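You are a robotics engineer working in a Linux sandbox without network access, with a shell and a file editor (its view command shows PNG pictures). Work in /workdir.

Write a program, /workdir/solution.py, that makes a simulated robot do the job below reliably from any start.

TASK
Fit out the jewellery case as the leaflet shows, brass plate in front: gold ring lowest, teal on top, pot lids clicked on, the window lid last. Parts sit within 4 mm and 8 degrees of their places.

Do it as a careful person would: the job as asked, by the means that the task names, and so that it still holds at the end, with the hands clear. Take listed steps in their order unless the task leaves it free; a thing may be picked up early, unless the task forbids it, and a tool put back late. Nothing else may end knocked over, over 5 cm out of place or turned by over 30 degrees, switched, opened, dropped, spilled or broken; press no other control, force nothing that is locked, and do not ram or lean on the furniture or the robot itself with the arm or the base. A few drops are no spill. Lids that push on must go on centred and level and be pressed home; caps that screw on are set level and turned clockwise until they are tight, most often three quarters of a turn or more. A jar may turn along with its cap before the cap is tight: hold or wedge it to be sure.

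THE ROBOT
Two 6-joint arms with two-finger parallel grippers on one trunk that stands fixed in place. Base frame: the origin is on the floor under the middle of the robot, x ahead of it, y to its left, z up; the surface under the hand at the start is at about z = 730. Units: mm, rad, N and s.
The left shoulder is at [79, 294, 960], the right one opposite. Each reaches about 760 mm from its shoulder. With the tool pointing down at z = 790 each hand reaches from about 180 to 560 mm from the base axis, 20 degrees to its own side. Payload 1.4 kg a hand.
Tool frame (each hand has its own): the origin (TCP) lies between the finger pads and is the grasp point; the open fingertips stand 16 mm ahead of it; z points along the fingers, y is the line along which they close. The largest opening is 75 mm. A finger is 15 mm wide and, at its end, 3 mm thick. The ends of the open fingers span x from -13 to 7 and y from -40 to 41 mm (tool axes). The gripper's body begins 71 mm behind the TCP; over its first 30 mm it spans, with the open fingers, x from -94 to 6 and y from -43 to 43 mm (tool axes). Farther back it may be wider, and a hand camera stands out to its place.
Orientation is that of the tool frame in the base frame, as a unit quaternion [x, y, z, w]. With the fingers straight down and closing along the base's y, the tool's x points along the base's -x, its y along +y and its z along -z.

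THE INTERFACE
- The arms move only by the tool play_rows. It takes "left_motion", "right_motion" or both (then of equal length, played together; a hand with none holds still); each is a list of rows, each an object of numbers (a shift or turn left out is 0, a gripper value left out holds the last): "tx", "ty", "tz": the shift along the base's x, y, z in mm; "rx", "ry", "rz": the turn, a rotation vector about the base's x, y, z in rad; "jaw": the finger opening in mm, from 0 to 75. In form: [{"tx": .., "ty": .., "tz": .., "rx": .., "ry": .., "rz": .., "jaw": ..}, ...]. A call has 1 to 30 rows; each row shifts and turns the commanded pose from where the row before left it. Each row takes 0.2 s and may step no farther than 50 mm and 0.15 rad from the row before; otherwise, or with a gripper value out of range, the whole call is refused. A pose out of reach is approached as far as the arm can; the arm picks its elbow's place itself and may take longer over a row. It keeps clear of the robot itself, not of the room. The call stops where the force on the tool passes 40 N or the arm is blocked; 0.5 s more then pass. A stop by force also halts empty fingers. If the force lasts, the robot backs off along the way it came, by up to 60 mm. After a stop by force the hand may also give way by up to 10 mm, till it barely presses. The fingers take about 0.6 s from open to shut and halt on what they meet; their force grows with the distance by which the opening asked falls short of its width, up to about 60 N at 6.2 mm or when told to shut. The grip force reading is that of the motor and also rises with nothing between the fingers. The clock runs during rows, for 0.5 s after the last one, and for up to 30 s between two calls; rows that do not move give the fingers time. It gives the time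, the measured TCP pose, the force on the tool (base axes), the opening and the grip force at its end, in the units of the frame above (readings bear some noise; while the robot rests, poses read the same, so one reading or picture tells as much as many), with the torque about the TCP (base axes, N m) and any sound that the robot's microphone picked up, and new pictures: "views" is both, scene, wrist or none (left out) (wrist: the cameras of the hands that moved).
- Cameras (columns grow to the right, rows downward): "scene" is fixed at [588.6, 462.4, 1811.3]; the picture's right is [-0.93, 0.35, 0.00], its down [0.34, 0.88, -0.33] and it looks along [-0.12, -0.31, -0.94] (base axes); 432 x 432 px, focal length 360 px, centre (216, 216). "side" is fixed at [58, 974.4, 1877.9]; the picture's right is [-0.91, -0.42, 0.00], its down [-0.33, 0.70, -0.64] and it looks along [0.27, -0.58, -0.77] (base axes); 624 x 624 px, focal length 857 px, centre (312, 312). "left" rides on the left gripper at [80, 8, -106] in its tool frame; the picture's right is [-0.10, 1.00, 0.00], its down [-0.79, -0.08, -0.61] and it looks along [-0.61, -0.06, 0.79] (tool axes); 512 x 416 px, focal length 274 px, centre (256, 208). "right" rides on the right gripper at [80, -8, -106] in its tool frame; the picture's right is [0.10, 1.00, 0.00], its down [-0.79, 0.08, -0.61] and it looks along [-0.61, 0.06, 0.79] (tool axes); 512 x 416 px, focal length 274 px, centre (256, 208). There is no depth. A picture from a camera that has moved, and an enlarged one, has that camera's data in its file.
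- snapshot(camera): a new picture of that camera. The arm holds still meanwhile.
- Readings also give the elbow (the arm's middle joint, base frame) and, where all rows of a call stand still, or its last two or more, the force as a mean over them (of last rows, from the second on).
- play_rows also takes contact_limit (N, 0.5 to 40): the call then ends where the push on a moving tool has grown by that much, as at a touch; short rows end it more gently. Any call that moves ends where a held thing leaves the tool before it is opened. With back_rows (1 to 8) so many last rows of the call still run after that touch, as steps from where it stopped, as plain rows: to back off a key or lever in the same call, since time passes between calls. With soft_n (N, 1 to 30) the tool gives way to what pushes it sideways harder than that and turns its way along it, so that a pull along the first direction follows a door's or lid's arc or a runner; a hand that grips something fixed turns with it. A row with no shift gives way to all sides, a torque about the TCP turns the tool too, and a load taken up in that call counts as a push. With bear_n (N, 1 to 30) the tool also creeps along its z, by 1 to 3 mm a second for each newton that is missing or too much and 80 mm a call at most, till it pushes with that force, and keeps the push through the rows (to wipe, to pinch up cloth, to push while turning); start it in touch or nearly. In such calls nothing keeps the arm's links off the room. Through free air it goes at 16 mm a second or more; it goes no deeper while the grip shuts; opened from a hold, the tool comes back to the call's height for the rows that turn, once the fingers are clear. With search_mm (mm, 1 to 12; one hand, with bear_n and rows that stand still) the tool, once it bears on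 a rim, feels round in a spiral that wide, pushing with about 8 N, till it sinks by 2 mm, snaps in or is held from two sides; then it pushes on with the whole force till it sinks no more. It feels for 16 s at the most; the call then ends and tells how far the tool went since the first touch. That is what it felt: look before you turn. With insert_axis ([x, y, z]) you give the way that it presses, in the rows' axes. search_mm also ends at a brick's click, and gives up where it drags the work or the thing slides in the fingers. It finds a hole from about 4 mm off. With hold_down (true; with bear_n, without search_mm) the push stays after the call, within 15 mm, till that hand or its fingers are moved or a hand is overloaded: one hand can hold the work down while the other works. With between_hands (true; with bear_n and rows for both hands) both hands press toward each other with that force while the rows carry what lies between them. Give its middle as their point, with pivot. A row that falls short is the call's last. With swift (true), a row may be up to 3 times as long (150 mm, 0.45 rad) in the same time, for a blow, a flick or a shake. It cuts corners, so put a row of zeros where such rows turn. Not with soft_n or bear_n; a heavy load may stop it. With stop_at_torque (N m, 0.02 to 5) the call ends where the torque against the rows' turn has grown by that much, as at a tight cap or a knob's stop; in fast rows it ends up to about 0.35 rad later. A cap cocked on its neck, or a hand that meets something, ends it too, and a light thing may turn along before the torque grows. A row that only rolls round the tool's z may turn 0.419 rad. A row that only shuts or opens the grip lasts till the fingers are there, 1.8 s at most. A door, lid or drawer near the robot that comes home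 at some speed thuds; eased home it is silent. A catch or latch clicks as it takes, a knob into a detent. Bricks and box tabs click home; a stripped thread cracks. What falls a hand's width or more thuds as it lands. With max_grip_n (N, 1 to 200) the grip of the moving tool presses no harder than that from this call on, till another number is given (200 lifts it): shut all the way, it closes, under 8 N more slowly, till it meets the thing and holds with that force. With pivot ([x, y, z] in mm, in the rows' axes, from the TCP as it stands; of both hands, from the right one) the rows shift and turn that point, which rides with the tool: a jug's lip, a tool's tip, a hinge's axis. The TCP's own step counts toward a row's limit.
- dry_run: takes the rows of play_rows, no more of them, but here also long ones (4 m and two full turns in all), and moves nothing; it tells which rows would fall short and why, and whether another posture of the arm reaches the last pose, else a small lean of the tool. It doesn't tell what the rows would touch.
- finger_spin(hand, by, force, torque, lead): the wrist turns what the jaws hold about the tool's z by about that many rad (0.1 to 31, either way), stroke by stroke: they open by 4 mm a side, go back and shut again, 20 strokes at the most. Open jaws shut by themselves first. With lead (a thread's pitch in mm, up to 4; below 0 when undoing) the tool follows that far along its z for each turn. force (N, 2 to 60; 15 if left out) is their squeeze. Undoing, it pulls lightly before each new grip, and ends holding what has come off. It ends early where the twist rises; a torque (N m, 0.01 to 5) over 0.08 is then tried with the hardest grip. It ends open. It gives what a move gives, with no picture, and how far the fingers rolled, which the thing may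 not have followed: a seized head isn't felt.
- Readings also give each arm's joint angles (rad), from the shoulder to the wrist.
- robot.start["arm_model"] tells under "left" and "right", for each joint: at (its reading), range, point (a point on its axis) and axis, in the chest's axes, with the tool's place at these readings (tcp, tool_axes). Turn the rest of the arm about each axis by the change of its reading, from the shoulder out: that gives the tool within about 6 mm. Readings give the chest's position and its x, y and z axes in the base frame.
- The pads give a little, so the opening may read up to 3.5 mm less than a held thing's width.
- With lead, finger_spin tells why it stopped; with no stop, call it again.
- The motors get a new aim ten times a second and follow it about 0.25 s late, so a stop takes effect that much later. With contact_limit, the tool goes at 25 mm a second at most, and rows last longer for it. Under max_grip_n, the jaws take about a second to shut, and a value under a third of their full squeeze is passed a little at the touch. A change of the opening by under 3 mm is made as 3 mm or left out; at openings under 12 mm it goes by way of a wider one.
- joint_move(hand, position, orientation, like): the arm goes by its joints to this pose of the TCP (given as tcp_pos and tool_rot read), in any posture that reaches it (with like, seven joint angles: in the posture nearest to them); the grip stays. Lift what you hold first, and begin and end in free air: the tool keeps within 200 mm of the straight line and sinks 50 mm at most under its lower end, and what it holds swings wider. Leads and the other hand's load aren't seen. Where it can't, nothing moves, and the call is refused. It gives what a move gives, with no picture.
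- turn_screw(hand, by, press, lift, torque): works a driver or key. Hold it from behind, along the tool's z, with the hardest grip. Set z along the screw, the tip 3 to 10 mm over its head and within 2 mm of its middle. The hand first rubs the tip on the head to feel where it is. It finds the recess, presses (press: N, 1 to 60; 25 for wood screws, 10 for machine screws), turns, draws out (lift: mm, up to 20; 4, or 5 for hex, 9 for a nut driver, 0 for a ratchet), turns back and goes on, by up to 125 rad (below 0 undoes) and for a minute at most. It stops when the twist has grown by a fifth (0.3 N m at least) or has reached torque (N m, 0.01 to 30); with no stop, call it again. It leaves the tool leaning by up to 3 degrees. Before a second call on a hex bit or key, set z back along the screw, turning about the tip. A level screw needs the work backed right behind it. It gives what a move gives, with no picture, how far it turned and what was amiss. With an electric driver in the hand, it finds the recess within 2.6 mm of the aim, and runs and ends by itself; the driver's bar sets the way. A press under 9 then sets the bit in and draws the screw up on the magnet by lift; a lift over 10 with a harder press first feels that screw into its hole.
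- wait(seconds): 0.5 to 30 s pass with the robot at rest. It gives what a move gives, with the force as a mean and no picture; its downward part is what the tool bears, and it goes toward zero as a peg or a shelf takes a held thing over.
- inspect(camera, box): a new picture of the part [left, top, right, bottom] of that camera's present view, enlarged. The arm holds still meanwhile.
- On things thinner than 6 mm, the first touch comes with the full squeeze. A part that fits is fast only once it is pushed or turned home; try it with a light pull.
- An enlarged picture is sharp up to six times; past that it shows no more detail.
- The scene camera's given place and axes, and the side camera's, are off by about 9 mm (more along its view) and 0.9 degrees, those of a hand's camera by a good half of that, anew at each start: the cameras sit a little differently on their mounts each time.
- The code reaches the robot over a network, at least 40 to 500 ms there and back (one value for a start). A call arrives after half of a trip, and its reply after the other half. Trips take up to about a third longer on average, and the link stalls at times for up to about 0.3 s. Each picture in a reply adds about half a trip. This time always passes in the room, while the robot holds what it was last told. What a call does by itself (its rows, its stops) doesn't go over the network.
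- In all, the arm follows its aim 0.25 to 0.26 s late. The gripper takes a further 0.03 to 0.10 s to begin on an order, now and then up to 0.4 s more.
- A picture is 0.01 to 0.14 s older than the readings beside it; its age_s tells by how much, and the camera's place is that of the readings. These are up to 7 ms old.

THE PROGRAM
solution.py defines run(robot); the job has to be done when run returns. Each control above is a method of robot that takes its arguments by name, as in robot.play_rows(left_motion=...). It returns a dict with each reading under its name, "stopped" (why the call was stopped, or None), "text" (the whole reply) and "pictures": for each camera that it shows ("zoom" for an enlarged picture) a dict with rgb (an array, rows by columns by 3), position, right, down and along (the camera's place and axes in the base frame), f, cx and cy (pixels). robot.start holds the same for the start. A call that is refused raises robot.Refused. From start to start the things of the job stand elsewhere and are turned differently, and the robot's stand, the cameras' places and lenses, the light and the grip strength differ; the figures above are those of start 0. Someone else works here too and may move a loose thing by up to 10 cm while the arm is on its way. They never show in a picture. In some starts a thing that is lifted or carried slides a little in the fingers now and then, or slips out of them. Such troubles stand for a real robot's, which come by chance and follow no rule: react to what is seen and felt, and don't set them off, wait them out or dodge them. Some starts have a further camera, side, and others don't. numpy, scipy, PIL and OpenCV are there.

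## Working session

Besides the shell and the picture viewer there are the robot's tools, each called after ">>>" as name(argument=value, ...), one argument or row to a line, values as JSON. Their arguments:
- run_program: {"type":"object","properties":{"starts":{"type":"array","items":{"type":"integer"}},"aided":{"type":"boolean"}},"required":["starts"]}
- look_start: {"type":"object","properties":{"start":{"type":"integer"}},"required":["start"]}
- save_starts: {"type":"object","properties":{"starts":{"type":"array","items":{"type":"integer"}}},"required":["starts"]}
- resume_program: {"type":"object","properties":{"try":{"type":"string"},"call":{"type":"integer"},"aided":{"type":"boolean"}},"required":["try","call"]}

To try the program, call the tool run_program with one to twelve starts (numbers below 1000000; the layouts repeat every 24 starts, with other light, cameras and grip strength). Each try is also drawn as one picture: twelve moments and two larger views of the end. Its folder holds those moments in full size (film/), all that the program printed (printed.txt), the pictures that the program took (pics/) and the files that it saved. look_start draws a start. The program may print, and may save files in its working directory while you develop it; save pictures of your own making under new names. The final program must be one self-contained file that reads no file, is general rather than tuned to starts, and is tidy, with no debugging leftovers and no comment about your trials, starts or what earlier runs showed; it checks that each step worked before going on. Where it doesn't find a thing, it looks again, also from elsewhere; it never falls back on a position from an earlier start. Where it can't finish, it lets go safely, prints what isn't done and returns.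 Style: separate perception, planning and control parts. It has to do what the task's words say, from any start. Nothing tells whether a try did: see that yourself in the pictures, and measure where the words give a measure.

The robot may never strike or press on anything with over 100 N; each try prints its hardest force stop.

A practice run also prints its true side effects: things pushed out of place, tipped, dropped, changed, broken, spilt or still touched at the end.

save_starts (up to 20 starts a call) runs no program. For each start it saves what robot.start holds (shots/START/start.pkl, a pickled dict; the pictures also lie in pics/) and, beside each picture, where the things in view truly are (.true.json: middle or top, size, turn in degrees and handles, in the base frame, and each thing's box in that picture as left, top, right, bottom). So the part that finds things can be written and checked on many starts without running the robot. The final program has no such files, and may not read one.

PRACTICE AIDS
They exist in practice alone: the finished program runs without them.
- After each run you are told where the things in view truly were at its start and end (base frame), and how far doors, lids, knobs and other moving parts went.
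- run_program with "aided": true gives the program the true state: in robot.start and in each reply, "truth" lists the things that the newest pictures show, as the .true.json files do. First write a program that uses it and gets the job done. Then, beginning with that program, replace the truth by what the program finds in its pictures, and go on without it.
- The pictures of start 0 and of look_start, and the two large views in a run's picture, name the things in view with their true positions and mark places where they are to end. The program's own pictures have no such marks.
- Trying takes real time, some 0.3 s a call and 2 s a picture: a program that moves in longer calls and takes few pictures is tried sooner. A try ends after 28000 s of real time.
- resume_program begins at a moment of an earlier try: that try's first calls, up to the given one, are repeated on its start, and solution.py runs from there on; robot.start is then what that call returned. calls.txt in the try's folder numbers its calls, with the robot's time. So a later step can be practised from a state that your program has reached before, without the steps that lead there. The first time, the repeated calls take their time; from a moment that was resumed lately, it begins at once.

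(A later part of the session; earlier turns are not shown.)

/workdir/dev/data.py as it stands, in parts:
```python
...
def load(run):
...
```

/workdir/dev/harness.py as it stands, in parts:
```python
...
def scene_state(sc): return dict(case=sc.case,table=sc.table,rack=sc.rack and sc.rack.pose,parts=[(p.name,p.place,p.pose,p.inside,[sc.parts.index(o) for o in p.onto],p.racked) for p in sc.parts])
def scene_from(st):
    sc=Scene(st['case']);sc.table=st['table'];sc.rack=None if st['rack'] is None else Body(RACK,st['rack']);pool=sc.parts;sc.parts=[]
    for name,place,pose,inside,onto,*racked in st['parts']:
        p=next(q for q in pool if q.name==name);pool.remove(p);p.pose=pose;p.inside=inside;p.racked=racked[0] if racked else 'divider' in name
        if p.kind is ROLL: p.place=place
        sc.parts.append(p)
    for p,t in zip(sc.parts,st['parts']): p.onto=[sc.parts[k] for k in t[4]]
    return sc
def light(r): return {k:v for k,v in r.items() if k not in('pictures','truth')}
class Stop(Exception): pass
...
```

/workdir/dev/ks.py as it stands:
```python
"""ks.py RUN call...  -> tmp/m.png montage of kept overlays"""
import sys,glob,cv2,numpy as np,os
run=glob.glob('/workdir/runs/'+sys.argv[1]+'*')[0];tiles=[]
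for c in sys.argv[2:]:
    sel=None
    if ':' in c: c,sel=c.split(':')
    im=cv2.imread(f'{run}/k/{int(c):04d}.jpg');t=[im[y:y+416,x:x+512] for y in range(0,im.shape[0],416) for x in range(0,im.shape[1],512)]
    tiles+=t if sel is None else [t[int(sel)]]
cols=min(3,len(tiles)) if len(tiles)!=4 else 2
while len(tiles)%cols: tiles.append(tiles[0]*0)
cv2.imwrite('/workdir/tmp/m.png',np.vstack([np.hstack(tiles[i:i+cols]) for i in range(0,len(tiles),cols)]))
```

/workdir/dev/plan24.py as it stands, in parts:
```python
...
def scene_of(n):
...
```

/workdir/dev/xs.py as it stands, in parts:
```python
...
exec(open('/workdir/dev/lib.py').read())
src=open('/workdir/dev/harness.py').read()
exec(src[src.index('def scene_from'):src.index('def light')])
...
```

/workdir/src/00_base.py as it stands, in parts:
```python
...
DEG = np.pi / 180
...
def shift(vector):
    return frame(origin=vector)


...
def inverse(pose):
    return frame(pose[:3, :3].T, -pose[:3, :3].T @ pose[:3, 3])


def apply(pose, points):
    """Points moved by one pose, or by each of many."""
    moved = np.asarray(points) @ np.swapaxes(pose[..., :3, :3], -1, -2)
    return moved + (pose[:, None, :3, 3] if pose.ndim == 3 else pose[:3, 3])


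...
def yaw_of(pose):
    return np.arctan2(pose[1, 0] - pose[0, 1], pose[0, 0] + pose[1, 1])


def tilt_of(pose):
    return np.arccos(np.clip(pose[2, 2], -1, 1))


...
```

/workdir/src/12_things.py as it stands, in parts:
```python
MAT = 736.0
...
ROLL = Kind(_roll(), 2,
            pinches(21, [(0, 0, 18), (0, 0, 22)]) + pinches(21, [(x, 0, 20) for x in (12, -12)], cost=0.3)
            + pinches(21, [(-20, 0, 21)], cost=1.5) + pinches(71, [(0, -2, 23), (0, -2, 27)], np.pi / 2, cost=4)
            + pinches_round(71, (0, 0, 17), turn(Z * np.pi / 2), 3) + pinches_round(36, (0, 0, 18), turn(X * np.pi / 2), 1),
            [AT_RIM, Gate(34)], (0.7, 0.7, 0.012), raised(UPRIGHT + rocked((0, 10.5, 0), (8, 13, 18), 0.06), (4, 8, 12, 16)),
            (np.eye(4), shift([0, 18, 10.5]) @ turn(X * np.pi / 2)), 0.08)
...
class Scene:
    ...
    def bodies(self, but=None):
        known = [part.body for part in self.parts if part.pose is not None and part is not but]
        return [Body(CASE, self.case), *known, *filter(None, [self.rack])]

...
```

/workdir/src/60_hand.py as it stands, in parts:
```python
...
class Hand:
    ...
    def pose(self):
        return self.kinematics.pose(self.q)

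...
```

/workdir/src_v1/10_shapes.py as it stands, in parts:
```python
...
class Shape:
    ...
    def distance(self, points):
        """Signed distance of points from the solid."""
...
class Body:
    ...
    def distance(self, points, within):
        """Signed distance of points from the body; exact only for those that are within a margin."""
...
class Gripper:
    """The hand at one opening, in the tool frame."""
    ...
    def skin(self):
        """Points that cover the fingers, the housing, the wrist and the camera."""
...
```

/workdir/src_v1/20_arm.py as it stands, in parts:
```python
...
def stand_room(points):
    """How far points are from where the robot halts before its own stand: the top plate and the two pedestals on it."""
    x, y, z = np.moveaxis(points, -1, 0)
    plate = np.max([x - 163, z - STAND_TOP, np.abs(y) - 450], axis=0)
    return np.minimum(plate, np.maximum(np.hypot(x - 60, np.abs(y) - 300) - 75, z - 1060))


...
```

View /workdir/tmp/m.png

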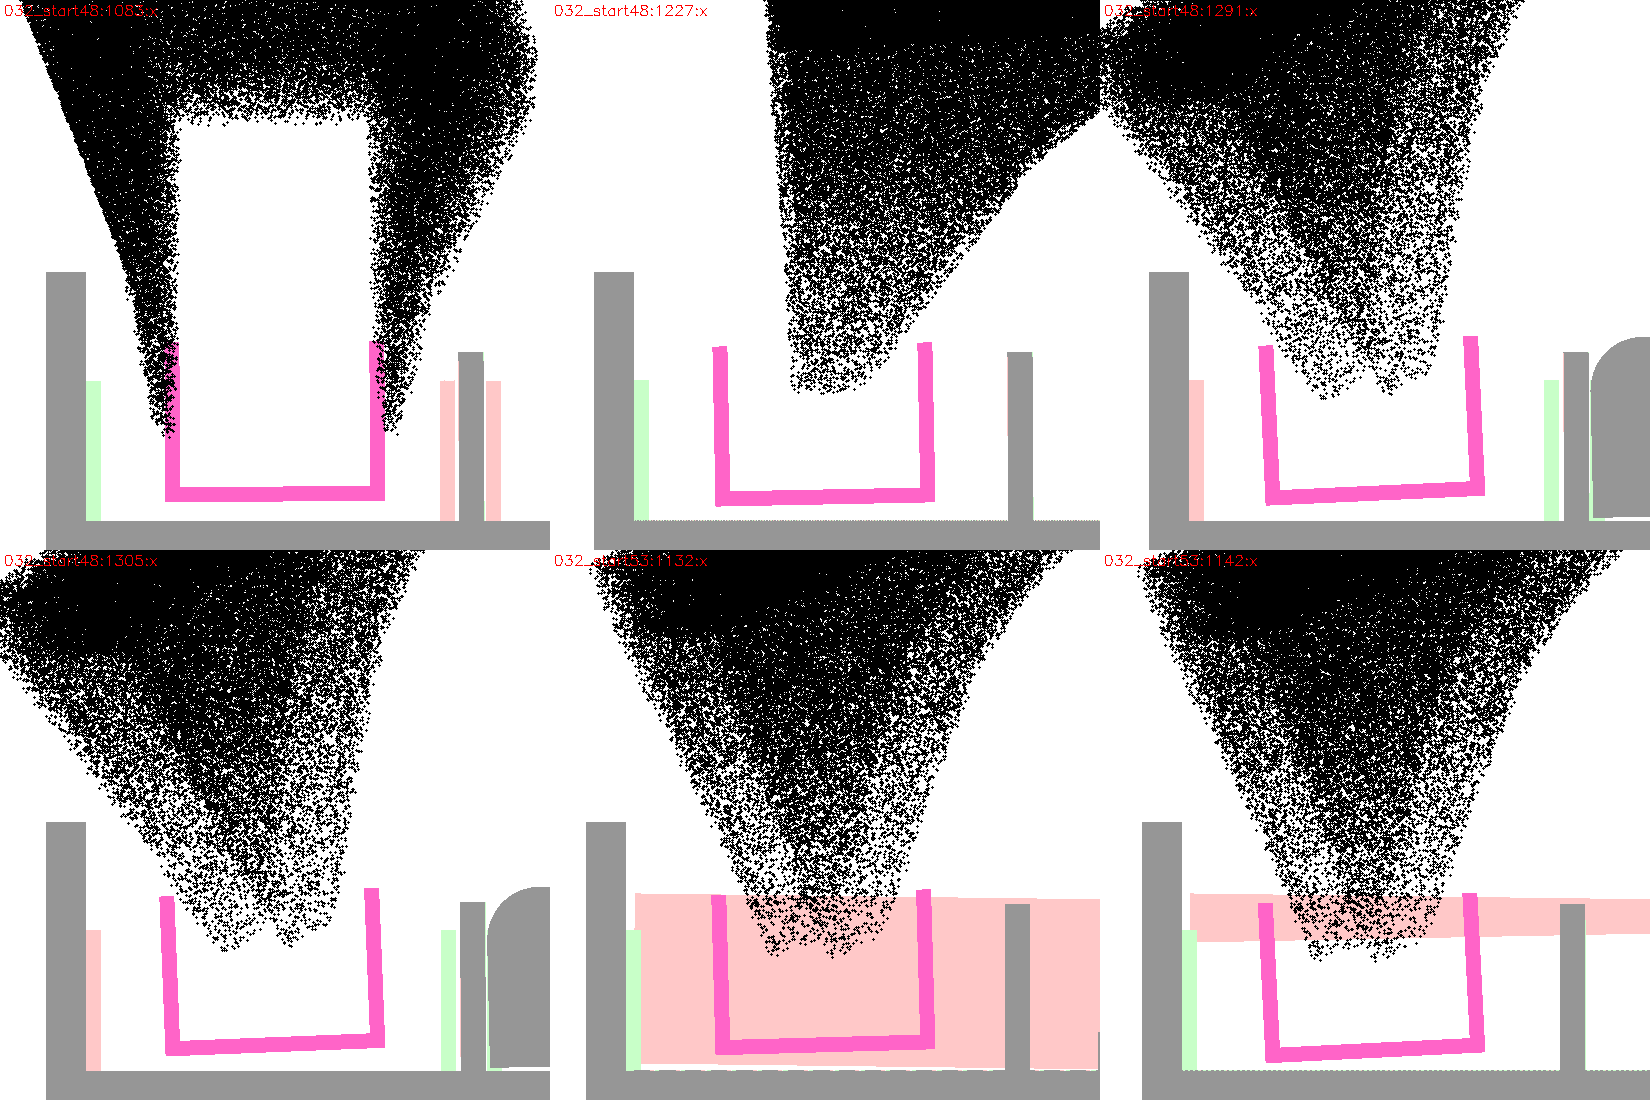

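```bash
cd /workdir; python3 -c "
import cv2,numpy as np
d='runs/032_start67/pics/'
i=[cv2.imread(d+f'{k:03d}_left.png') for k in (2,4,6,8,10)]+[cv2.resize(cv2.imread(d+'000_scene.png'),(512,416))]
cv2.imwrite('tmp/m.png',np.vstack([np.hstack(i[:3]),np.hstack(i[3:])]))"; cat src/30_view.py; ls shots | head -40; cat src/22_calib.py
```

```text
# ============================================================================ perception

Outline = namedtuple('Outline', 'points pixels normals index')
Fit = namedtuple('Fit', 'pose support count information')

OPPONENT = np.array([[0.33, 0.34, 0.33], [0.8, -0.8, 0], [0.35, 0.35, -0.7]], np.float32)

# Hue in degrees, how far it may be off, and the ranges of saturation and of brightness.
COLOURS = {'pink': (-27, 17, (0.22, 0.85), (0.15, 2)), 'blue': (226, 20, (0.36, 2), (0.1, 2)),
           'red': (0, 12, (0.38, 2), (0.08, 2)), 'green': (150, 26, (0.3, 2), (0.08, 2)),
           'gold': (42, 20, (0.3, 2), (0.05, 2)), 'teal': (188, 20, (0.3, 2), (0.1, 2)),
           'white': (0, 999, (-1, 0.22), (0.45, 2)), 'silver': (0, 999, (-1, 0.27), (-1, 2)),
           'black': (0, 999, (-1, 0.4), (-1, 0.52)), 'pine': (41, 22, (0.15, 2), (0.2, 2)),
           'walnut': (13, 16, (0.22, 2), (0.08, 2))}


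def _edge_weight(contrast):
    return contrast ** 2 / (contrast ** 2 + 0.05 ** 2)


class View:
    """One picture, the pose of its camera, and the hands that are in its foreground."""

    def __init__(self, picture, camera, hands=()):
        self.rgb, self.camera, self.hands = picture['rgb'], camera, list(hands)
        self.focal, self.centre = picture['f'], np.array([picture['cx'], picture['cy']]) - 0.5
        self.size = np.array(self.rgb.shape[1::-1])
        self.channels = self.rgb.astype(np.float32) @ OPPONENT.T
        self._edge_maps, self._colour_maps = {}, {}

    def project(self, points):
        local = apply(inverse(self.camera), points)
        return self.focal * local[..., :2] / np.maximum(local[..., 2:], 1.0) + self.centre

    def sees(self, points, others=(), border=5):
        """Which points are in the picture and not hidden by the hands or other bodies."""
        pixels = self.project(points)
        seen = ((pixels > border) & (pixels < self.size - border - 1)).all(-1)
        for body in [*others, *self.hands]:
            seen[seen] = ~body.hides(points[seen], self.camera[:3, 3])
        return seen

    def move(self, motion):
        """Correct the place of the camera and of the hands."""
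        self.camera, self.hands = motion @ self.camera, [Body(hand.shape, motion @ hand.pose) for hand in self.hands]

    def scale(self, points):
        """Pixels to the mm at these points."""
        return self.focal / norm(points - self.camera[:3, 3], axis=-1)

    def likeness(self, colour, points):
        """How well the picture matches a named colour at each point, from 0 to 1."""
        if colour not in self._colour_maps:
            hue, *levels = cv2.split(cv2.cvtColor(self.rgb.astype(np.float32) / 255, cv2.COLOR_RGB2HSV))
            middle, spread, *ranges = COLOURS[colour]
            match = np.exp(-(wrap(hue - middle, 360) / spread) ** 4)
            for level, (low, high) in zip(levels, ranges):
                match *= np.clip(np.minimum(level - low, high - level) / 0.12 + 0.5, 0, 1)
            self._colour_maps[colour] = np.pad(match[1:-1, 1:-1], 1)
        column, row = np.moveaxis(self.project(points).round().clip(0, self.size - 1).astype(int), -1, 0)
        return self._colour_maps[colour][row, column]

    def outline(self, shape, pose, others=(), spacing=4.0):
        """Evenly spread points on the edges that a shape would show at a pose."""
        spine, along, radius = apply(pose, shape.ridges[:, :3]), shape.ridges[:, 3:6] @ pose[:3, :3].T, shape.ridges[:, 6:]
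        index = np.r_[np.arange(len(spine)), np.flatnonzero(radius)]
        sign = np.where(np.arange(len(index)) < len(spine), 1, -1)[:, None]
        spine, along, radius = spine[index], along[index], radius[index]
        sight = self.camera[:3, 3] - spine
        across = np.cross(sight, along)
        sine = np.minimum(radius / (norm(across, axis=1, keepdims=True) + 1e-9), 1)
        points = spine + radius * (sign * unit(across) * np.sqrt(1 - sine ** 2) + np.cross(along, unit(across)) * sine)
        pixels = self.project(points)
        heading = unit(self.project(points + 0.1 * along) - pixels)
        cells = pixels // spacing @ [4, 4000] + np.arctan2(heading[:, 1], heading[:, 0]) % np.pi // 0.8
        keep = np.flatnonzero(norm(across, axis=1) > 0.2 * norm(sight, axis=1))
        keep = keep[self.sees(points[keep], [Body(shape, pose), *others])]
        keep = keep[np.unique(cells[keep], return_index=True)[1]]
        return Outline(points[keep], pixels[keep], heading[keep, ::-1] * [-1, 1], index[keep])

    def edges_near(self, pixels, normals, reach):
        """The four clearest edges on a line through each pixel: their offsets and weights."""
        steps = np.arange(-reach - 3, reach + 3.01, 0.5)
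        profile = 0
        for aside in (-1.5, 0, 1.5):
            at = (pixels + aside * normals[:, ::-1] * [-1, 1])[:, None] + steps[:, None] * normals[:, None]
            profile += cv2.remap(self.channels, at.astype(np.float32), None, cv2.INTER_CUBIC,
                                 borderMode=cv2.BORDER_REPLICATE) / 3
        slope = 2 * norm(gaussian_filter1d(profile, 1.2, axis=1, order=1), axis=2)
        contrast = slope / (gaussian_filter1d(profile[..., 0], 3, axis=1) + 25)
        peaks = np.zeros(slope.shape, bool)
        peaks[:, 5:-5] = (slope[:, 5:-5] >= slope[:, 4:-6]) & (slope[:, 5:-5] > slope[:, 6:-4])
        contrast *= peaks & (contrast > 0.015)
        row, best = np.arange(len(slope))[:, None], np.argsort(-contrast, axis=1)[:, :4].clip(1, len(steps) - 2)
        before, top, after = (slope[row, best + k] for k in (-1, 0, 1))
        fraction = ((before - after) / np.minimum(before - 2 * top + after, -1e-6)).clip(-1, 1)
        return steps[best] + fraction / 4, _edge_weight(contrast[row, best])

    def sensitivity(self, points, normals, pivot):
        """How far outline points move along their normals when the body is nudged about a pivot."""
        local = apply(inverse(self.camera), points)
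        depth = local[:, 2:]
        pull = np.c_[normals, -np.sum(normals * local[:, :2], axis=1, keepdims=True) / depth] * self.focal / depth
        pull = pull @ self.camera[:3, :3].T
        return np.c_[pull, np.cross(points - pivot, pull)]

    def edge_maps(self, blur):
        """For eight directions, how clearly an edge faces that way at each pixel."""
        if blur not in self._edge_maps:
            smooth = cv2.GaussianBlur(self.channels, (0, 0), blur)
            dx, dy = cv2.Sobel(smooth, -1, 1, 0) / 8, cv2.Sobel(smooth, -1, 0, 1) / 8
            slopes = np.array([norm(dx * np.cos(a) + dy * np.sin(a), axis=2) for a in np.arange(8) * np.pi / 8])
            clear = np.tanh((slopes - np.roll(slopes, 4, axis=0)) * blur / (smooth[..., 0] + 25) / 0.07)
            clear[:, [0, -1]] = clear[:, :, [0, -1]] = 0
            self._edge_maps[blur] = np.maximum(clear, -0.3).astype(np.float32)
        return self._edge_maps[blur]

    def match(self, outline, offsets, blur):
        """How well the outline lies on edges when it is shifted by each of the offsets."""
        points = apply(inverse(self.camera), outline.points).astype(np.float32)
        moves = (offsets @ self.camera[:3, :3]).astype(np.float32)
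        scale = np.float32(self.focal) / np.maximum(points[:, 2] + moves[:, 2:], 1)
        column, row = (np.clip((points[:, k] + moves[:, k, None]) * scale + np.float32(self.centre[k] + 0.5),
                               0, int(self.size[k] - 1)).astype(np.int32) for k in (0, 1))
        direction = (np.arctan2(outline.normals[:, 1], outline.normals[:, 0]) * 8 / np.pi).round().astype(int) % 8
        return self.edge_maps(blur)[direction, row, column].sum(1)


def belief(sigmas, pose=np.eye(4)):
    """The information matrix of a pose that is known to within sigmas along and about the axes of a frame."""
    axes = np.kron(np.eye(2), pose[:3, :3])
    return axes @ np.diag(np.array(sigmas, float) ** -2) @ axes.T


def refine(views, shape, pose, prior, others=(), expected=None, reaches=(7, 4, 3, 2.5)):
    """Pull a shape's outline onto the edges in some pictures, held toward the expected pose by a prior.

    The reaches tell how many pixels away an edge is sought in each round.
    """
    expected = pose if expected is None else expected
    for reach in reaches:
        outlines = [(view, view.outline(shape, pose, others)) for view in views]
        pieces = [(*view.edges_near(outline.pixels, outline.normals, reach), view.sensitivity(outline.points, outline.normals, pose[:3, 3]))
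                  for view, outline in outlines if len(outline.points) >= 8]
        if not pieces:
            return Fit(pose, 0.0, 0, np.zeros((6, 6)))
        offsets, weights, rows = map(np.vstack, zip(*pieces))
        sigma, step, back = reach / 2 - 0.55, np.zeros(6), difference(expected, pose)
        for _ in range(8):
            agreement = weights * np.exp(-0.5 * ((offsets - (rows @ step)[:, None]) / sigma) ** 2)
            share = agreement / (agreement.sum(1, keepdims=True) + 0.15)
            information = rows.T @ (rows * share.sum(1, keepdims=True)) / (2 * sigma) ** 2
            step = np.linalg.solve(information + prior, rows.T @ (share * offsets).sum(1) / (2 * sigma) ** 2 + prior @ back)
        pose = nudged(pose, step)
    return Fit(pose, agreement.max(1).mean(), len(rows), information)


def sweep(views, shape, poses, offsets, step, others=(), keep=3):
    """The best few distinct combinations of the given poses and of offsets that are a step apart, with their scores."""
    found = []
    for pose in poses:
        outlines = [view.outline(shape, pose, others, spacing=5.0) for view in views]
        scores = sum(view.match(outline, offsets, max(1.5, round(0.9 * step * view.scale(pose[:3, 3])))) for view, outline in zip(views, outlines))
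        scores /= sum(len(outline.points) for outline in outlines) + 12
        for _ in range(keep):
            best = scores.argmax()
            found.append((scores[best], shift(offsets[best]) @ pose))
            scores[norm(offsets - offsets[best], axis=1) < 3 * step] = -1
    return sorted(found, key=lambda item: -item[0])[:keep]


def settle(views, shape, poses, offsets, step, prior, others=(), keep=3):
    """Fits of a shape, refined from the likeliest of the given poses and offsets."""
    found = sweep(views, shape, poses, offsets, step, others, keep)
    pixels = step * max(view.scale(poses[0][:3, 3]) for view in views)
    reaches = [reach for reach in (16, 10, 6) if reach < 4 * pixels] + [4, 3, 2.5]
    return [refine(views, shape, pose, prior, others, reaches=reaches) for score, pose in found if score >= found[0][0] - 0.15 * abs(found[0][0])]
0
1
10
11
12
13
14
15
16
17
18
19
2
20
21
22
23
3
4
5
6
7
8
9

Sighting = namedtuple('Sighting', 'motor slack camera information')


class Calibration:
    """Where an arm's links and camera truly are, given what its motors read.

    Each joint has an offset, gives under the arm's weight, and has play; the camera sits a
    little off its place. All of these are fitted to sightings of the case and of the fingers.
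    """

    MEAN = np.array([[0] * 6, [0, 1.5e-3, 1.5e-3, 4e-3, 4e-3, 0], [3.2e-3, 1.5e-3, 1e-3, 1e-3, 3e-3, 1.7e-3], [0] * 6])
    SPREAD = np.array([[0.02, 0.02, 0.02, 0.05, 0.05, 0.05], [1e-6, 1e-3, 1.5e-3, 8e-3, 8e-3, 1e-6], [1e-3] * 6,
                       [4, 4, 4, 0.006, 0.006, 0.006]])

    def __init__(self, kinematics, start, side):
        picture = start['pictures'][side]
        axes = Rotation.from_matrix(np.array([picture['right'], picture['down'], picture['along']]).T)
        self.kinematics = kinematics
        self.nominal = inverse(kinematics.pose(kinematics.motor_angles(start, side))) @ frame(axes.as_matrix(), picture['position'])
        self.case_sightings, self.finger_sightings = [], []
        self.adopt(np.zeros(self.MEAN.size))

    def adopt(self, deviations):
        self.deviations = deviations
        self.offset, self.flex, self.play, seat = self.MEAN + self.SPREAD * deviations.reshape(self.MEAN.shape)
        self.mount = nudged(self.nominal, seat)

    def bias(self, q):
        return self.offset + self.flex * self.kinematics.weight_torques(q)

    def links(self, motor, slack):
        """The links' angles; slack tells, from -1 to 1, where in its play each motor stands."""
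        return motor + self.bias(motor) - self.play * slack

    def misses(self, case):
        """How far each sighting is from what this calibration predicts, in standard deviations."""
        out = []
        for sighting in self.case_sightings:
            camera = self.kinematics.pose(self.links(sighting.motor, sighting.slack)) @ self.mount
            out.append(sighting.information @ difference(inverse(case) @ camera @ inverse(sighting.camera), np.eye(4)))
        for sighting in self.finger_sightings:
            out.append(sighting.information @ difference(self.mount @ inverse(sighting.camera), np.eye(4)))
        return np.array(out).reshape(-1, 6)


def sighting_of(hand, view, fit, sigmas):
    """The camera's pose in the frame of a fitted shape, weighted for the fit and for further noise."""
    axes = np.kron(np.eye(2), fit.pose[:3, :3])
    spread = np.linalg.inv(axes.T @ fit.information @ axes + belief([30] * 3 + [0.2] * 3)) + np.diag(np.square(sigmas))
    weight = np.linalg.cholesky(np.linalg.inv(spread)).T
    return Sighting(hand.motor, hand.slack, inverse(fit.pose) @ view.camera, weight)


def calibrate(calibrations, case):
    """Fit the arms' calibrations and the level case's pose to all sightings; gives that pose."""
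    def unpack(x):
        for calibration, deviations in zip(calibrations, x[4:].reshape(len(calibrations), -1)):
            calibration.adopt(deviations)
        return standing(*x[:3], x[3] / 100)

    def residuals(x):
        pose = unpack(x)
        misses = np.vstack([calibration.misses(pose) for calibration in calibrations])
        softened = misses / (1 + np.sum(misses ** 2, axis=1, keepdims=True) / 60) ** 0.25
        return np.r_[softened.ravel(), x[4:], (x[2] - MAT) / 2]

    guess = np.r_[case[:3, 3], 100 * yaw_of(case), np.ravel([calibration.deviations for calibration in calibrations])]
    return unpack(least_squares(residuals, guess, max_nfev=8, ftol=1e-4).x)


class Friction:
    """How far each motor's aim must lead it for the joint to move; learnt from every free move."""

    # Per joint: lead in the direction of travel, steady sag, and the growth of both with the load.
    MEAN = np.array([[5, 0, 0, 0], [25, -4, 2, -1], [17, 0, 0, 0], [21, -2, 0, 0], [16, 0, 0, 0], [15, 0, 0, 0]]) / 1e3
    SPREAD = np.array([[2, 1.5, 0.1, 0.1], [5, 6, 1.2, 1.2], [4, 5, 0.1, 0.1], [4, 3, 5, 5], [4, 2, 0.1, 0.1], [3, 2, 0.1, 0.1]]) / 1e3
    NOISE = np.array([2, 4, 5, 4, 2, 2.5]) / 1e3
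    USUAL_LOAD = np.array([0, 10, 5.3, 0.3, 0, 0])

    def __init__(self, kinematics):
        self.kinematics = kinematics
        self.terms = self.MEAN.copy()
        self.spread = np.array([np.diag(row ** 2) for row in self.SPREAD])

    def _features(self, q, direction):
        load = self.kinematics.weight_torques(q) - self.USUAL_LOAD
        return np.c_[direction, np.ones(6), direction * load, load]

    def lead(self, q, direction):
        return np.sum(self.terms * self._features(q, direction), axis=1)

    def learn(self, q, direction, excess):
        """Take in by how much the leads of the moving joints were larger than expected."""
        for joint, features in enumerate(self._features(q, direction)):
            if direction[joint]:
                gain = self.spread[joint] @ features
                variance = features @ gain + self.NOISE[joint] ** 2
                surprise = np.clip(excess[joint], *(2 * np.sqrt(variance) * np.array([-1, 1])))
                self.terms[joint] += gain * surprise / variance
                self.spread[joint] += np.diag(self.SPREAD[joint] ** 2) / 300 - np.outer(gain, gain) / variance
```

View /workdir/tmp/m.png

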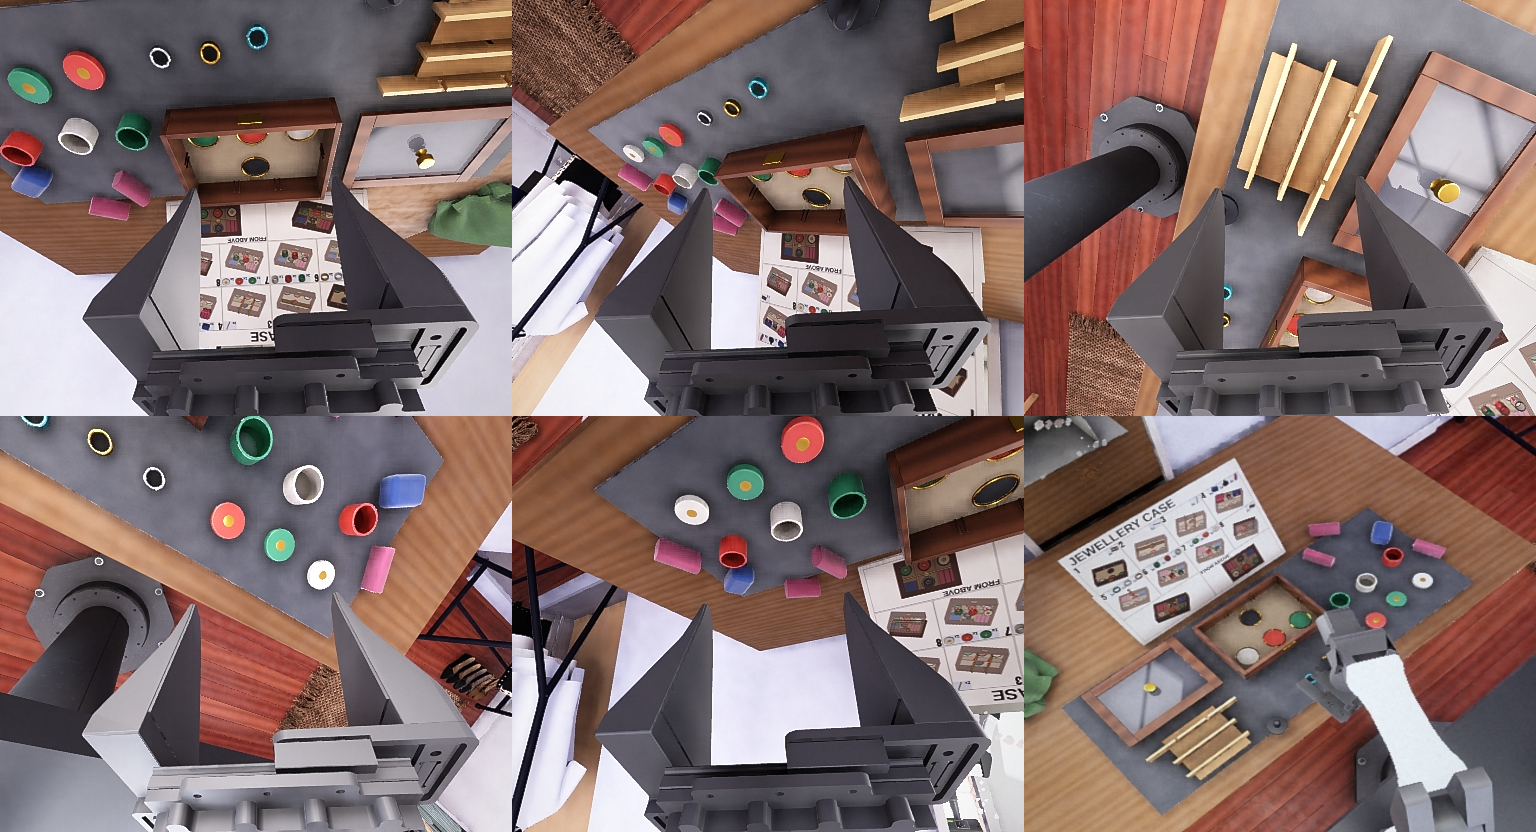

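```bash
cd /workdir; cat dev/plan24.py; python3 - <<'E'
import json,glob
for s in range(24):
    T={}
    for f in glob.glob(f'shots/{s}/pics/*.true.json'):
        d=json.load(open(f))
        for t in (d if isinstance(d,list) else d.get('things',d)):
            if isinstance(t,dict) and 'case' in t.get('name',''): T[t['name']]=t
    print(s,[(n,t.get('middle'),t.get('turn')) for n,t in T.items()][:1])
E
```

```text
exec(open('/workdir/dev/lib.py').read())
class FH:
    def __init__(s,st,side): s.side=side;s.kinematics=Kinematics(st,side)
def scene_of(n):
    st=pickle.load(open(f'/workdir/shots/{n}/start.pkl','rb'));T={}
    for f in glob.glob(f'/workdir/shots/{n}/pics/*.true.json'):
        for t in json.load(open(f))['things']: T[(t['name'],tuple(t['centre']))]=t
    T=list(T.values());c=[t for t in T if 'case' in t['name']][0]
    sc=Scene(standing(c['centre'][0]+1,c['centre'][1],MAT,(c['yaw']+90)*DEG))
    sc.rack=Body(RACK,sc.case@shift([-150,280,0]))
    for p in sc.parts:
        if p.kind is POT_LID: p.pose=sc.case@shift([-150,{'red':-185,'green':-272,'white':-358}[p.colour],0]);continue
        key={'ring post':'post','ring roll':'roll'}.get(p.name,p.name).split()
        t=[t for t in T if all(k in t['name'].split() for k in key)]
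        if not t: print('missing',p.name);p.pose=sc.case@shift([-100,-300,0]);continue
        t=t[0];T.remove(t);yaw=t['yaw']*DEG+(np.pi/2 if p.kind in(ROLL,WINDOW_LID) else 0)
        p.pose=standing(*t['centre'][:2],t['foot_top_z'][0],yaw);p.racked='divider' in p.name
        if p.kind is ROLL and t['foot_top_z'][1]-t['foot_top_z'][0]<28: p.pose=p.pose@ROLL.rests[1]
    return st,sc
def describe(m,p,sc):
    t=p.pose@m.start@m.grasp.pose;g=(m.release if m.halt else destination(sc,p)@m.release)
    rel='halt(%d,%d)t%d'%(*g[:2,3],tilt_of(g)/DEG) if m.halt else 'h%d t%d'%(lowest(p.shape,m.release)+.5,tilt_of(m.release)/DEG+.5)
    mis=min(norm(difference(m.start@tw,np.eye(4))[3:]) for tw in p.kind.twins)/DEG
    return '%s%s w%d o%d s%d/%d%s %s c%.1f'%(m.hand.side[0].upper(),'',m.grasp.width,m.opening,np.arccos(min(1,-t[2,2]))/DEG+.5,np.arccos(min(1,-(g@m.grasp.pose)[2,2]))/DEG+.5,' mis%d'%mis if mis>1 else '',rel,m.cost)
if __name__=='__main__':
  verbose=len(sys.argv)<4
  for n in map(int,sys.argv[1:]):
    st,sc=scene_of(n);hands=[FH(st,s) for s in('left','right')];t0=time.time();out=[];cnt=0
    order_by_reach(hands,sc)
    for p in sc.parts:
        line=[];c0=0
        try:
            for k in range(5):
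                m=plan_move(hands,sc,p)
                while not m:
                    b=find_blocker(hands,sc,p)
                    if not b: raise Trouble()
                    mb=plan_move(hands,sc,b,aside=True);line.append('ASIDE '+b.name+' '+describe(mb,b,sc));b.pose=mb.release;c0=50;m=plan_move(hands,sc,p)
                line.append(describe(m,p,sc));cnt+=1;c0=max(c0,m.cost-4*m.halt)
                if not m.halt: break
                g=m.release
                if tilt_of(g)<.7: g=standing(*g[:2,3],MAT,yaw_of(g))
                p.pose=g
        except Trouble as e: line.append('FAIL');c0=99
        p.pose=destination(sc,p);p.inside=True
        if verbose or c0>11: out.append('   %s: %s'%(p.name,' | '.join(line)))
    print(n,sc.case[:2,3],cnt,'moves %.0fs'%(time.time()-t0));print('\n'.join(out),flush=True)
0 [('walnut jewellery case', None, None)]
1 [('walnut jewellery case', None, None)]
2 [('walnut jewellery case', None, None)]
3 [('walnut jewellery case', None, None)]
4 [('walnut jewellery case', None, None)]
5 [('walnut jewellery case', None, None)]
6 [('walnut jewellery case', None, None)]
7 [('walnut jewellery case', None, None)]
8 [('walnut jewellery case', None, None)]
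9 [('walnut jewellery case', None, None)]
10 [('walnut jewellery case', None, None)]
11 [('walnut jewellery case', None, None)]
12 [('walnut jewellery case', None, None)]
13 [('walnut jewellery case', None, None)]
14 [('walnut jewellery case', None, None)]
15 [('walnut jewellery case', None, None)]
16 [('walnut jewellery case', None, None)]
17 [('walnut jewellery case', None, None)]
18 [('walnut jewellery case', None, None)]
19 [('walnut jewellery case', None, None)]
20 [('walnut jewellery case', None, None)]
21 [('walnut jewellery case', None, None)]
22 [('walnut jewellery case', None, None)]
23 [('walnut jewellery case', None, None)]
```

```bash
cd /workdir; python3 - <<'E'
exec(open('dev/plan24.py').read().split("if __name__")[0])
for n in range(24):
    st,sc=scene_of(n);back=inverse(sc.case)
    print(n,sc.case[:2,3],round(yaw_of(sc.case)/DEG,1),'rolls',[(apply(back,p.pose[:3,3])[:2].round().astype(int).tolist(),'L' if tilt_of(p.pose)>.5 else '') for p in sc.parts if p.kind is ROLL])
E
```

```text
0 [540. 170.] 1.0 rolls [([-124, -449], ''), ([69, -196], ''), ([46, -323], '')]
1 [545.  30.] 0.0 rolls [([64, -301], ''), ([64, -160], ''), ([148, -368], '')]
2 [546. 220.] 0.0 rolls [([-213, -224], ''), ([22, -244], ''), ([-230, -328], '')]
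3 [495.  68.] 1.0 rolls [([82, -351], ''), ([20, -420], ''), ([-128, -446], '')]
4 [545.  80.] 0.0 rolls [([-214, -378], ''), ([146, -381], ''), ([55, -320], '')]
5 [595. 130.] 0.0 rolls [([168, -302], ''), ([-159, -443], ''), ([75, -335], '')]
6 [545.  80.] 0.0 rolls [([47, -415], ''), ([84, -227], ''), ([-41, -465], '')]
7 [439. 168.] -1.0 rolls [([45, -282], ''), ([84, -260], ''), ([-120, -448], '')]
8 [487.  78.] 1.0 rolls [([90, -289], ''), ([-36, -434], ''), ([146, -361], '')]
9 [395. 130.] 0.0 rolls [([136, -440], ''), ([136, -373], ''), ([55, -290], '')]
10 [548.  97.] -1.0 rolls [([-211, -300], ''), ([-122, -426], ''), ([-187, -169], '')]
11 [437. 227.] 0.0 rolls [([38, -221], ''), ([-137, -429], ''), ([98, -313], '')]
12 [495. 130.] 0.0 rolls [([105, -442], ''), ([-207, -388], ''), ([132, -348], '')]
13 [594. 123.] 2.0 rolls [([-227, -368], ''), ([9, -463], 'L'), ([67, -186], '')]
14 [495. 130.] 0.0 rolls [([176, -275], ''), ([54, -216], ''), ([-186, -442], '')]
15 [497. 216.] 1.0 rolls [([-271, -303], 'L'), ([-71, -427], ''), ([153, -408], '')]
16 [445.  68.] 0.0 rolls [([73, -404], ''), ([80, -190], ''), ([187, -273], '')]
17 [595.  88.] -2.0 rolls [([-208, -330], ''), ([37, -259], ''), ([78, -417], '')]
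18 [496. 224.] 1.0 rolls [([80, -169], ''), ([96, -420], ''), ([44, -230], '')]
19 [605. 118.] 0.0 rolls [([66, -234], ''), ([-86, -441], ''), ([126, -310], '')]
20 [545. 180.] 0.0 rolls [([91, -169], ''), ([149, -336], ''), ([-207, -223], '')]
21 [444. 108.] 0.0 rolls [([-36, -408], ''), ([151, -260], ''), ([53, -185], '')]
22 [594. 125.] 1.0 rolls [([54, -180], ''), ([-190, -361], ''), ([110, -283], '')]
23 [539. 176.] 0.0 rolls [([135, -366], ''), ([-188, -173], ''), ([-117, -446], '')]
```

```bash
cd /workdir; awk -F'|' '$1>=913 && $1<=930' runs/032_start53/out.txt | cut -c1-330;  awk -F'|' '$1>=255 && $1<=268' runs/032_start57/out.txt | cut -c1-330; awk -F'|' '($1>=353 && $1<=366) || ($1>=664 && $1<=672)' runs/032_start55/out.txt | cut -c1-150; python3 dev/ks.py 032_start55 358 362 669 ; ls runs/032_start53/k | sed -n '/091/p;/092/p'
```

```text
913|   case 64 2280 [ 0.5  0.2  1.2 10.9 -3.3  4.3]
913|  examine silver ring left 75 106 [-0.1  0.7 -2.5 -1.3 -0.5 -0.0]
913| === 10 teal ring  sim 1768 real 3100 cpu 339
913|  plan teal ring L w24 o44 s38/38 h0 t0 c1.7
914|   spot teal ring 83 89 [ 0.1 -2.0  0.3 -0.2 -0.3  0.0]
917|   spot teal ring 63 120 [ 0.5 -0.6  1.4  0.0 -0.0  0.0]
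918|    trim 1 [-0.0  1.1  1.5  3.2 10.0 -3.6]
919|    TEXT stopped in row 3 (left hand): the force on the tool passed its limit at 40 N (the readings are from after the stop); the commanded pose is now the measured one ['stopped in row 3 (left hand): the force on the tool passed its limit at 40 N (the readings are from after the stop); the commanded pose is now the measured
919|    restart left [ 453.7  167.9  749.6]
920| TROUBLE the left arm stopped: stopped in row 3 (left hand): the force on the tool passed its limit at 40 N (the readings are from after the stop); the commanded pose is now the measured one
923|  plan teal ring L w24 o44 s38/38 h0 t0 c1.9
924|   spot teal ring 85 97 [-1.4 -1.6 -0.9 -0.2 -0.2 -0.1]
927|   spot teal ring 66 116 [-0.2  0.2  1.6 -0.1  0.3 -0.2]
928|    trim 1 [-0.0 -0.1  1.0 -4.8  5.2 -5.8]
929|    sink 1.9 [ 0.2  0.6  0.8 -4.1  3.6 -4.7] 5.2
930|    sink 1.9 [-0.7  1.7 -1.9  1.1  8.4  0.8] 4.0
259|   case 63 1858 [-0.9 -0.3 -0.0 -1.9 -5.3  2.3]
259|  examine short divider left 85 193 [-4.1  0.0  7.9 -0.3  1.1 -0.1]
261|   case 65 1727 [ 1.3  0.2  0.5  8.6 -9.5 -0.8]
261|  examine short divider left 62 337 [ 0.4 -0.3 -0.8 -0.4  0.8 -0.1]
261| === 3 ring post  sim 555 real 1121 cpu 159
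261|  plan ring post L w15 o35 s22/15 h0 t0 c2.8
262|   spot ring post 60 70 [ -1.1  -1.7  -3.9  -1.0   1.8 -10.6]
262|   spot teal ring 65 44 [ 1.4 -0.3 -4.3 -0.1 -0.1  0.0]
264|    TEXT None ["left hand out of reach, approached as far as the arm can: row 9 (row 9: the arm would meet the robot's body; short by 13.0 mm and 0.0 rad)"]
264|    restart left [ 205.8  249.0  825.0]
265| TROUBLE the left arm fell short
268|  plan ring post L w15 o35 s18/30 halt(275,63)t0 c4.7
353|   case 71 1001 [-1.7  0.4 -1.7 -4.6 21.3 -0.5]
353|  examine ring roll left 54 181 [ 0.6 -3.7  1.3 -2.8  2.6 -0.4]
353| === 5 ring roll  sim 748 real 1422 cpu 227
353|  plan ring roll R w71 o75 s29/30 halt(464,-28)t0 c7.8
355|   spot ring roll 80 105 [-5.4 -0.4 -5.9  1.4  0.1  1.2]
355|   spot pillow 81 70 [ 0.9  0.8 -0.7  0.1  1.4 -0.3]
355|  plan ring roll L w21 o31 s31/31 mis8 h0 t8 c6.5
358|   spot ring roll 77 96 [ 1.0  0.5  6.0  1.0 -1.7 -0.5]
358|   spot red pot 79 99 [-1.6 -1.5  7.6 -0.9 -0.1  0.1]
358|   spot white pot 85 173 [ 2.0 -0.3  6.2 -0.8 -0.0  0.1]
358|  plan ring roll L w21 o31 s30/31 mis8 h0 t8 c6.4
359|   spot ring roll 81 109 [ 0.8 -0.3  2.2 -0.7 -0.2  0.1]
359|   spot red pot 81 74 [ 0.9 -0.0  2.6 -0.4 -0.3  0.2]
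359|   spot white pot 87 170 [ 0.6 -0.6  1.8 -0.4 -0.1  0.1]
362|   spot ring roll 7 144 [-2.7  1.0 -1.6 -0.4  0.2 -0.7]
362| TROUBLE the ring roll is not under the hand
365|  plan ring roll R w71 o75 s10/10 halt(464,-28)t0 c7.0
664|   case 69 1688 [ 4.0 -0.8  5.1  1.0 -1.9 -7.7]
664|  examine pillow right 65 112 [ 0.3  2.8 -0.1 -2.9 -0.6 -0.8]
664| === 7 ring roll  sim 1392 real 2621 cpu 446
664|  plan ring roll R w36 o56 s31/30 halt(479,-67)t89 c20.7
665|   spot ring roll 66 107 [-0.2 -1.6 -8.0  1.2 -0.9 -0.2]
665|  plan ring roll R w36 o56 s31/30 halt(479,-67)t89 c21.1
666|   spot ring roll 65 107 [ 0.5 -1.3  1.9  0.1  0.2 -0.3]
669|   spot ring roll 42 146 [-2.5  1.9  0.2  1.0  0.8  1.0]
669| TROUBLE the ring roll is not under the hand
672|  plan ring roll R w36 o56 s31/30 halt(479,-67)t89 c23.5
0913.jpg
0914.jpg
0917.jpg
0924.jpg
0927.jpg
```

View /workdir/tmp/m.png

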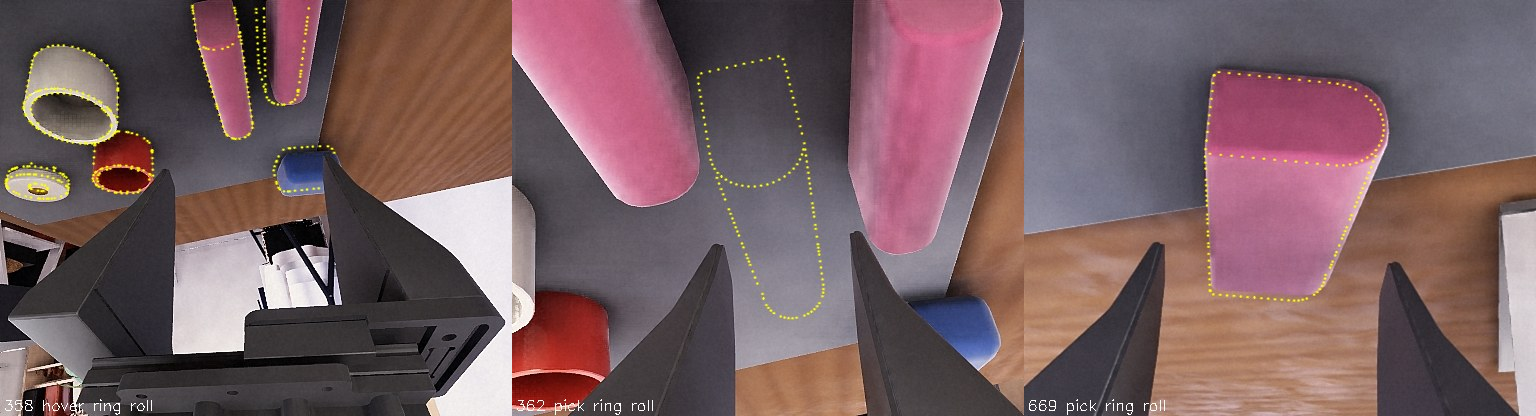

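```bash
cd /workdir; ls runs/032_start53 | head -40; sed -n '915,922p' runs/032_start53/calls.txt | cut -c1-600; python3 dev/ks.py 032_start53 914 917 927; python3 - <<'E'
import pickle
exec(open('/workdir/dev/lib.py').read())
src=open('/workdir/dev/harness.py').read()
exec(src[src.index('def scene_from'):src.index('def light')])
K=pickle.load(open('runs/032_start53/kept.pkl','rb'))
for k in K:
    if k[1] in (917,927):
        sc=scene_from(k[3]);pose,gap=k[2][0][4][0]
        for dz in (0,-5,-10):
            W=apply(shift(dz*Z)@pose,Gripper(gap).skin())
            print(k[1],dz,'min z',W[:,2].min()-MAT,[(getattr(b,'n',i),round(b.distance(W,30).min(),1)) for i,b in enumerate(sc.bodies()) if b.distance(W,30).min()<25], stand_room(W).min(), pose[:3,3])
        print([ (i+1,p.name) for i,p in enumerate(sc.parts)])
E
```

```text
calls.txt
ck0.pkl
ck1.pkl
ck10.pkl
ck11.pkl
ck12.pkl
ck13.pkl
ck14.pkl
ck15.pkl
ck16.pkl
ck17.pkl
ck2.pkl
ck3.pkl
ck4.pkl
ck5.pkl
ck6.pkl
ck7.pkl
ck8.pkl
ck9.pkl
film
film.png
hops.pkl
k
kept.pkl
out.txt
pics
printed.txt
solution.py
915 1777.8 s play_rows
916 1780.4 s play_rows
917 1780.6 s inspect
918 1782.3 s play_rows
919 1783.7 s play_rows
920 1784.7 s joint_move
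921 1785.8 s play_rows
922 1787.0 s play_rows
917 0 min z 0.8745049379101602 [(11, np.float64(9.1))] 129.2116440718209 [451.9 162.8 753.1]
917 -5 min z -4.12549506208984 [(11, np.float64(8.8))] 129.2116440718209 [451.9 162.8 753.1]
917 -10 min z -9.12549506208984 [(11, np.float64(8.8))] 129.2116440718209 [451.9 162.8 753.1]
[(1, 'long divider'), (2, 'short divider'), (3, 'short divider'), (4, 'ring post'), (5, 'ring roll'), (6, 'ring roll'), (7, 'pillow'), (8, 'ring roll'), (9, 'gold ring'), (10, 'silver ring'), (11, 'teal ring'), (12, 'green pot'), (13, 'red pot'), (14, 'white pot'), (15, 'green pot lid'), (16, 'red pot lid'), (17, 'white pot lid'), (18, 'window lid')]
927 0 min z 2.07786226967562 [(11, np.float64(9.2))] 160.94934222748975 [454.3 161.6 754.2]
927 -5 min z -2.92213773032438 [(11, np.float64(9.2))] 160.94934222748975 [454.3 161.6 754.2]
927 -10 min z -7.92213773032438 [(11, np.float64(9.1))] 160.94934222748975 [454.3 161.6 754.2]
[(1, 'long divider'), (2, 'short divider'), (3, 'short divider'), (4, 'ring post'), (5, 'ring roll'), (6, 'ring roll'), (7, 'pillow'), (8, 'ring roll'), (9, 'gold ring'), (10, 'silver ring'), (11, 'teal ring'), (12, 'green pot'), (13, 'red pot'), (14, 'white pot'), (15, 'green pot lid'), (16, 'red pot lid'), (17, 'white pot lid'), (18, 'window lid')]
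```

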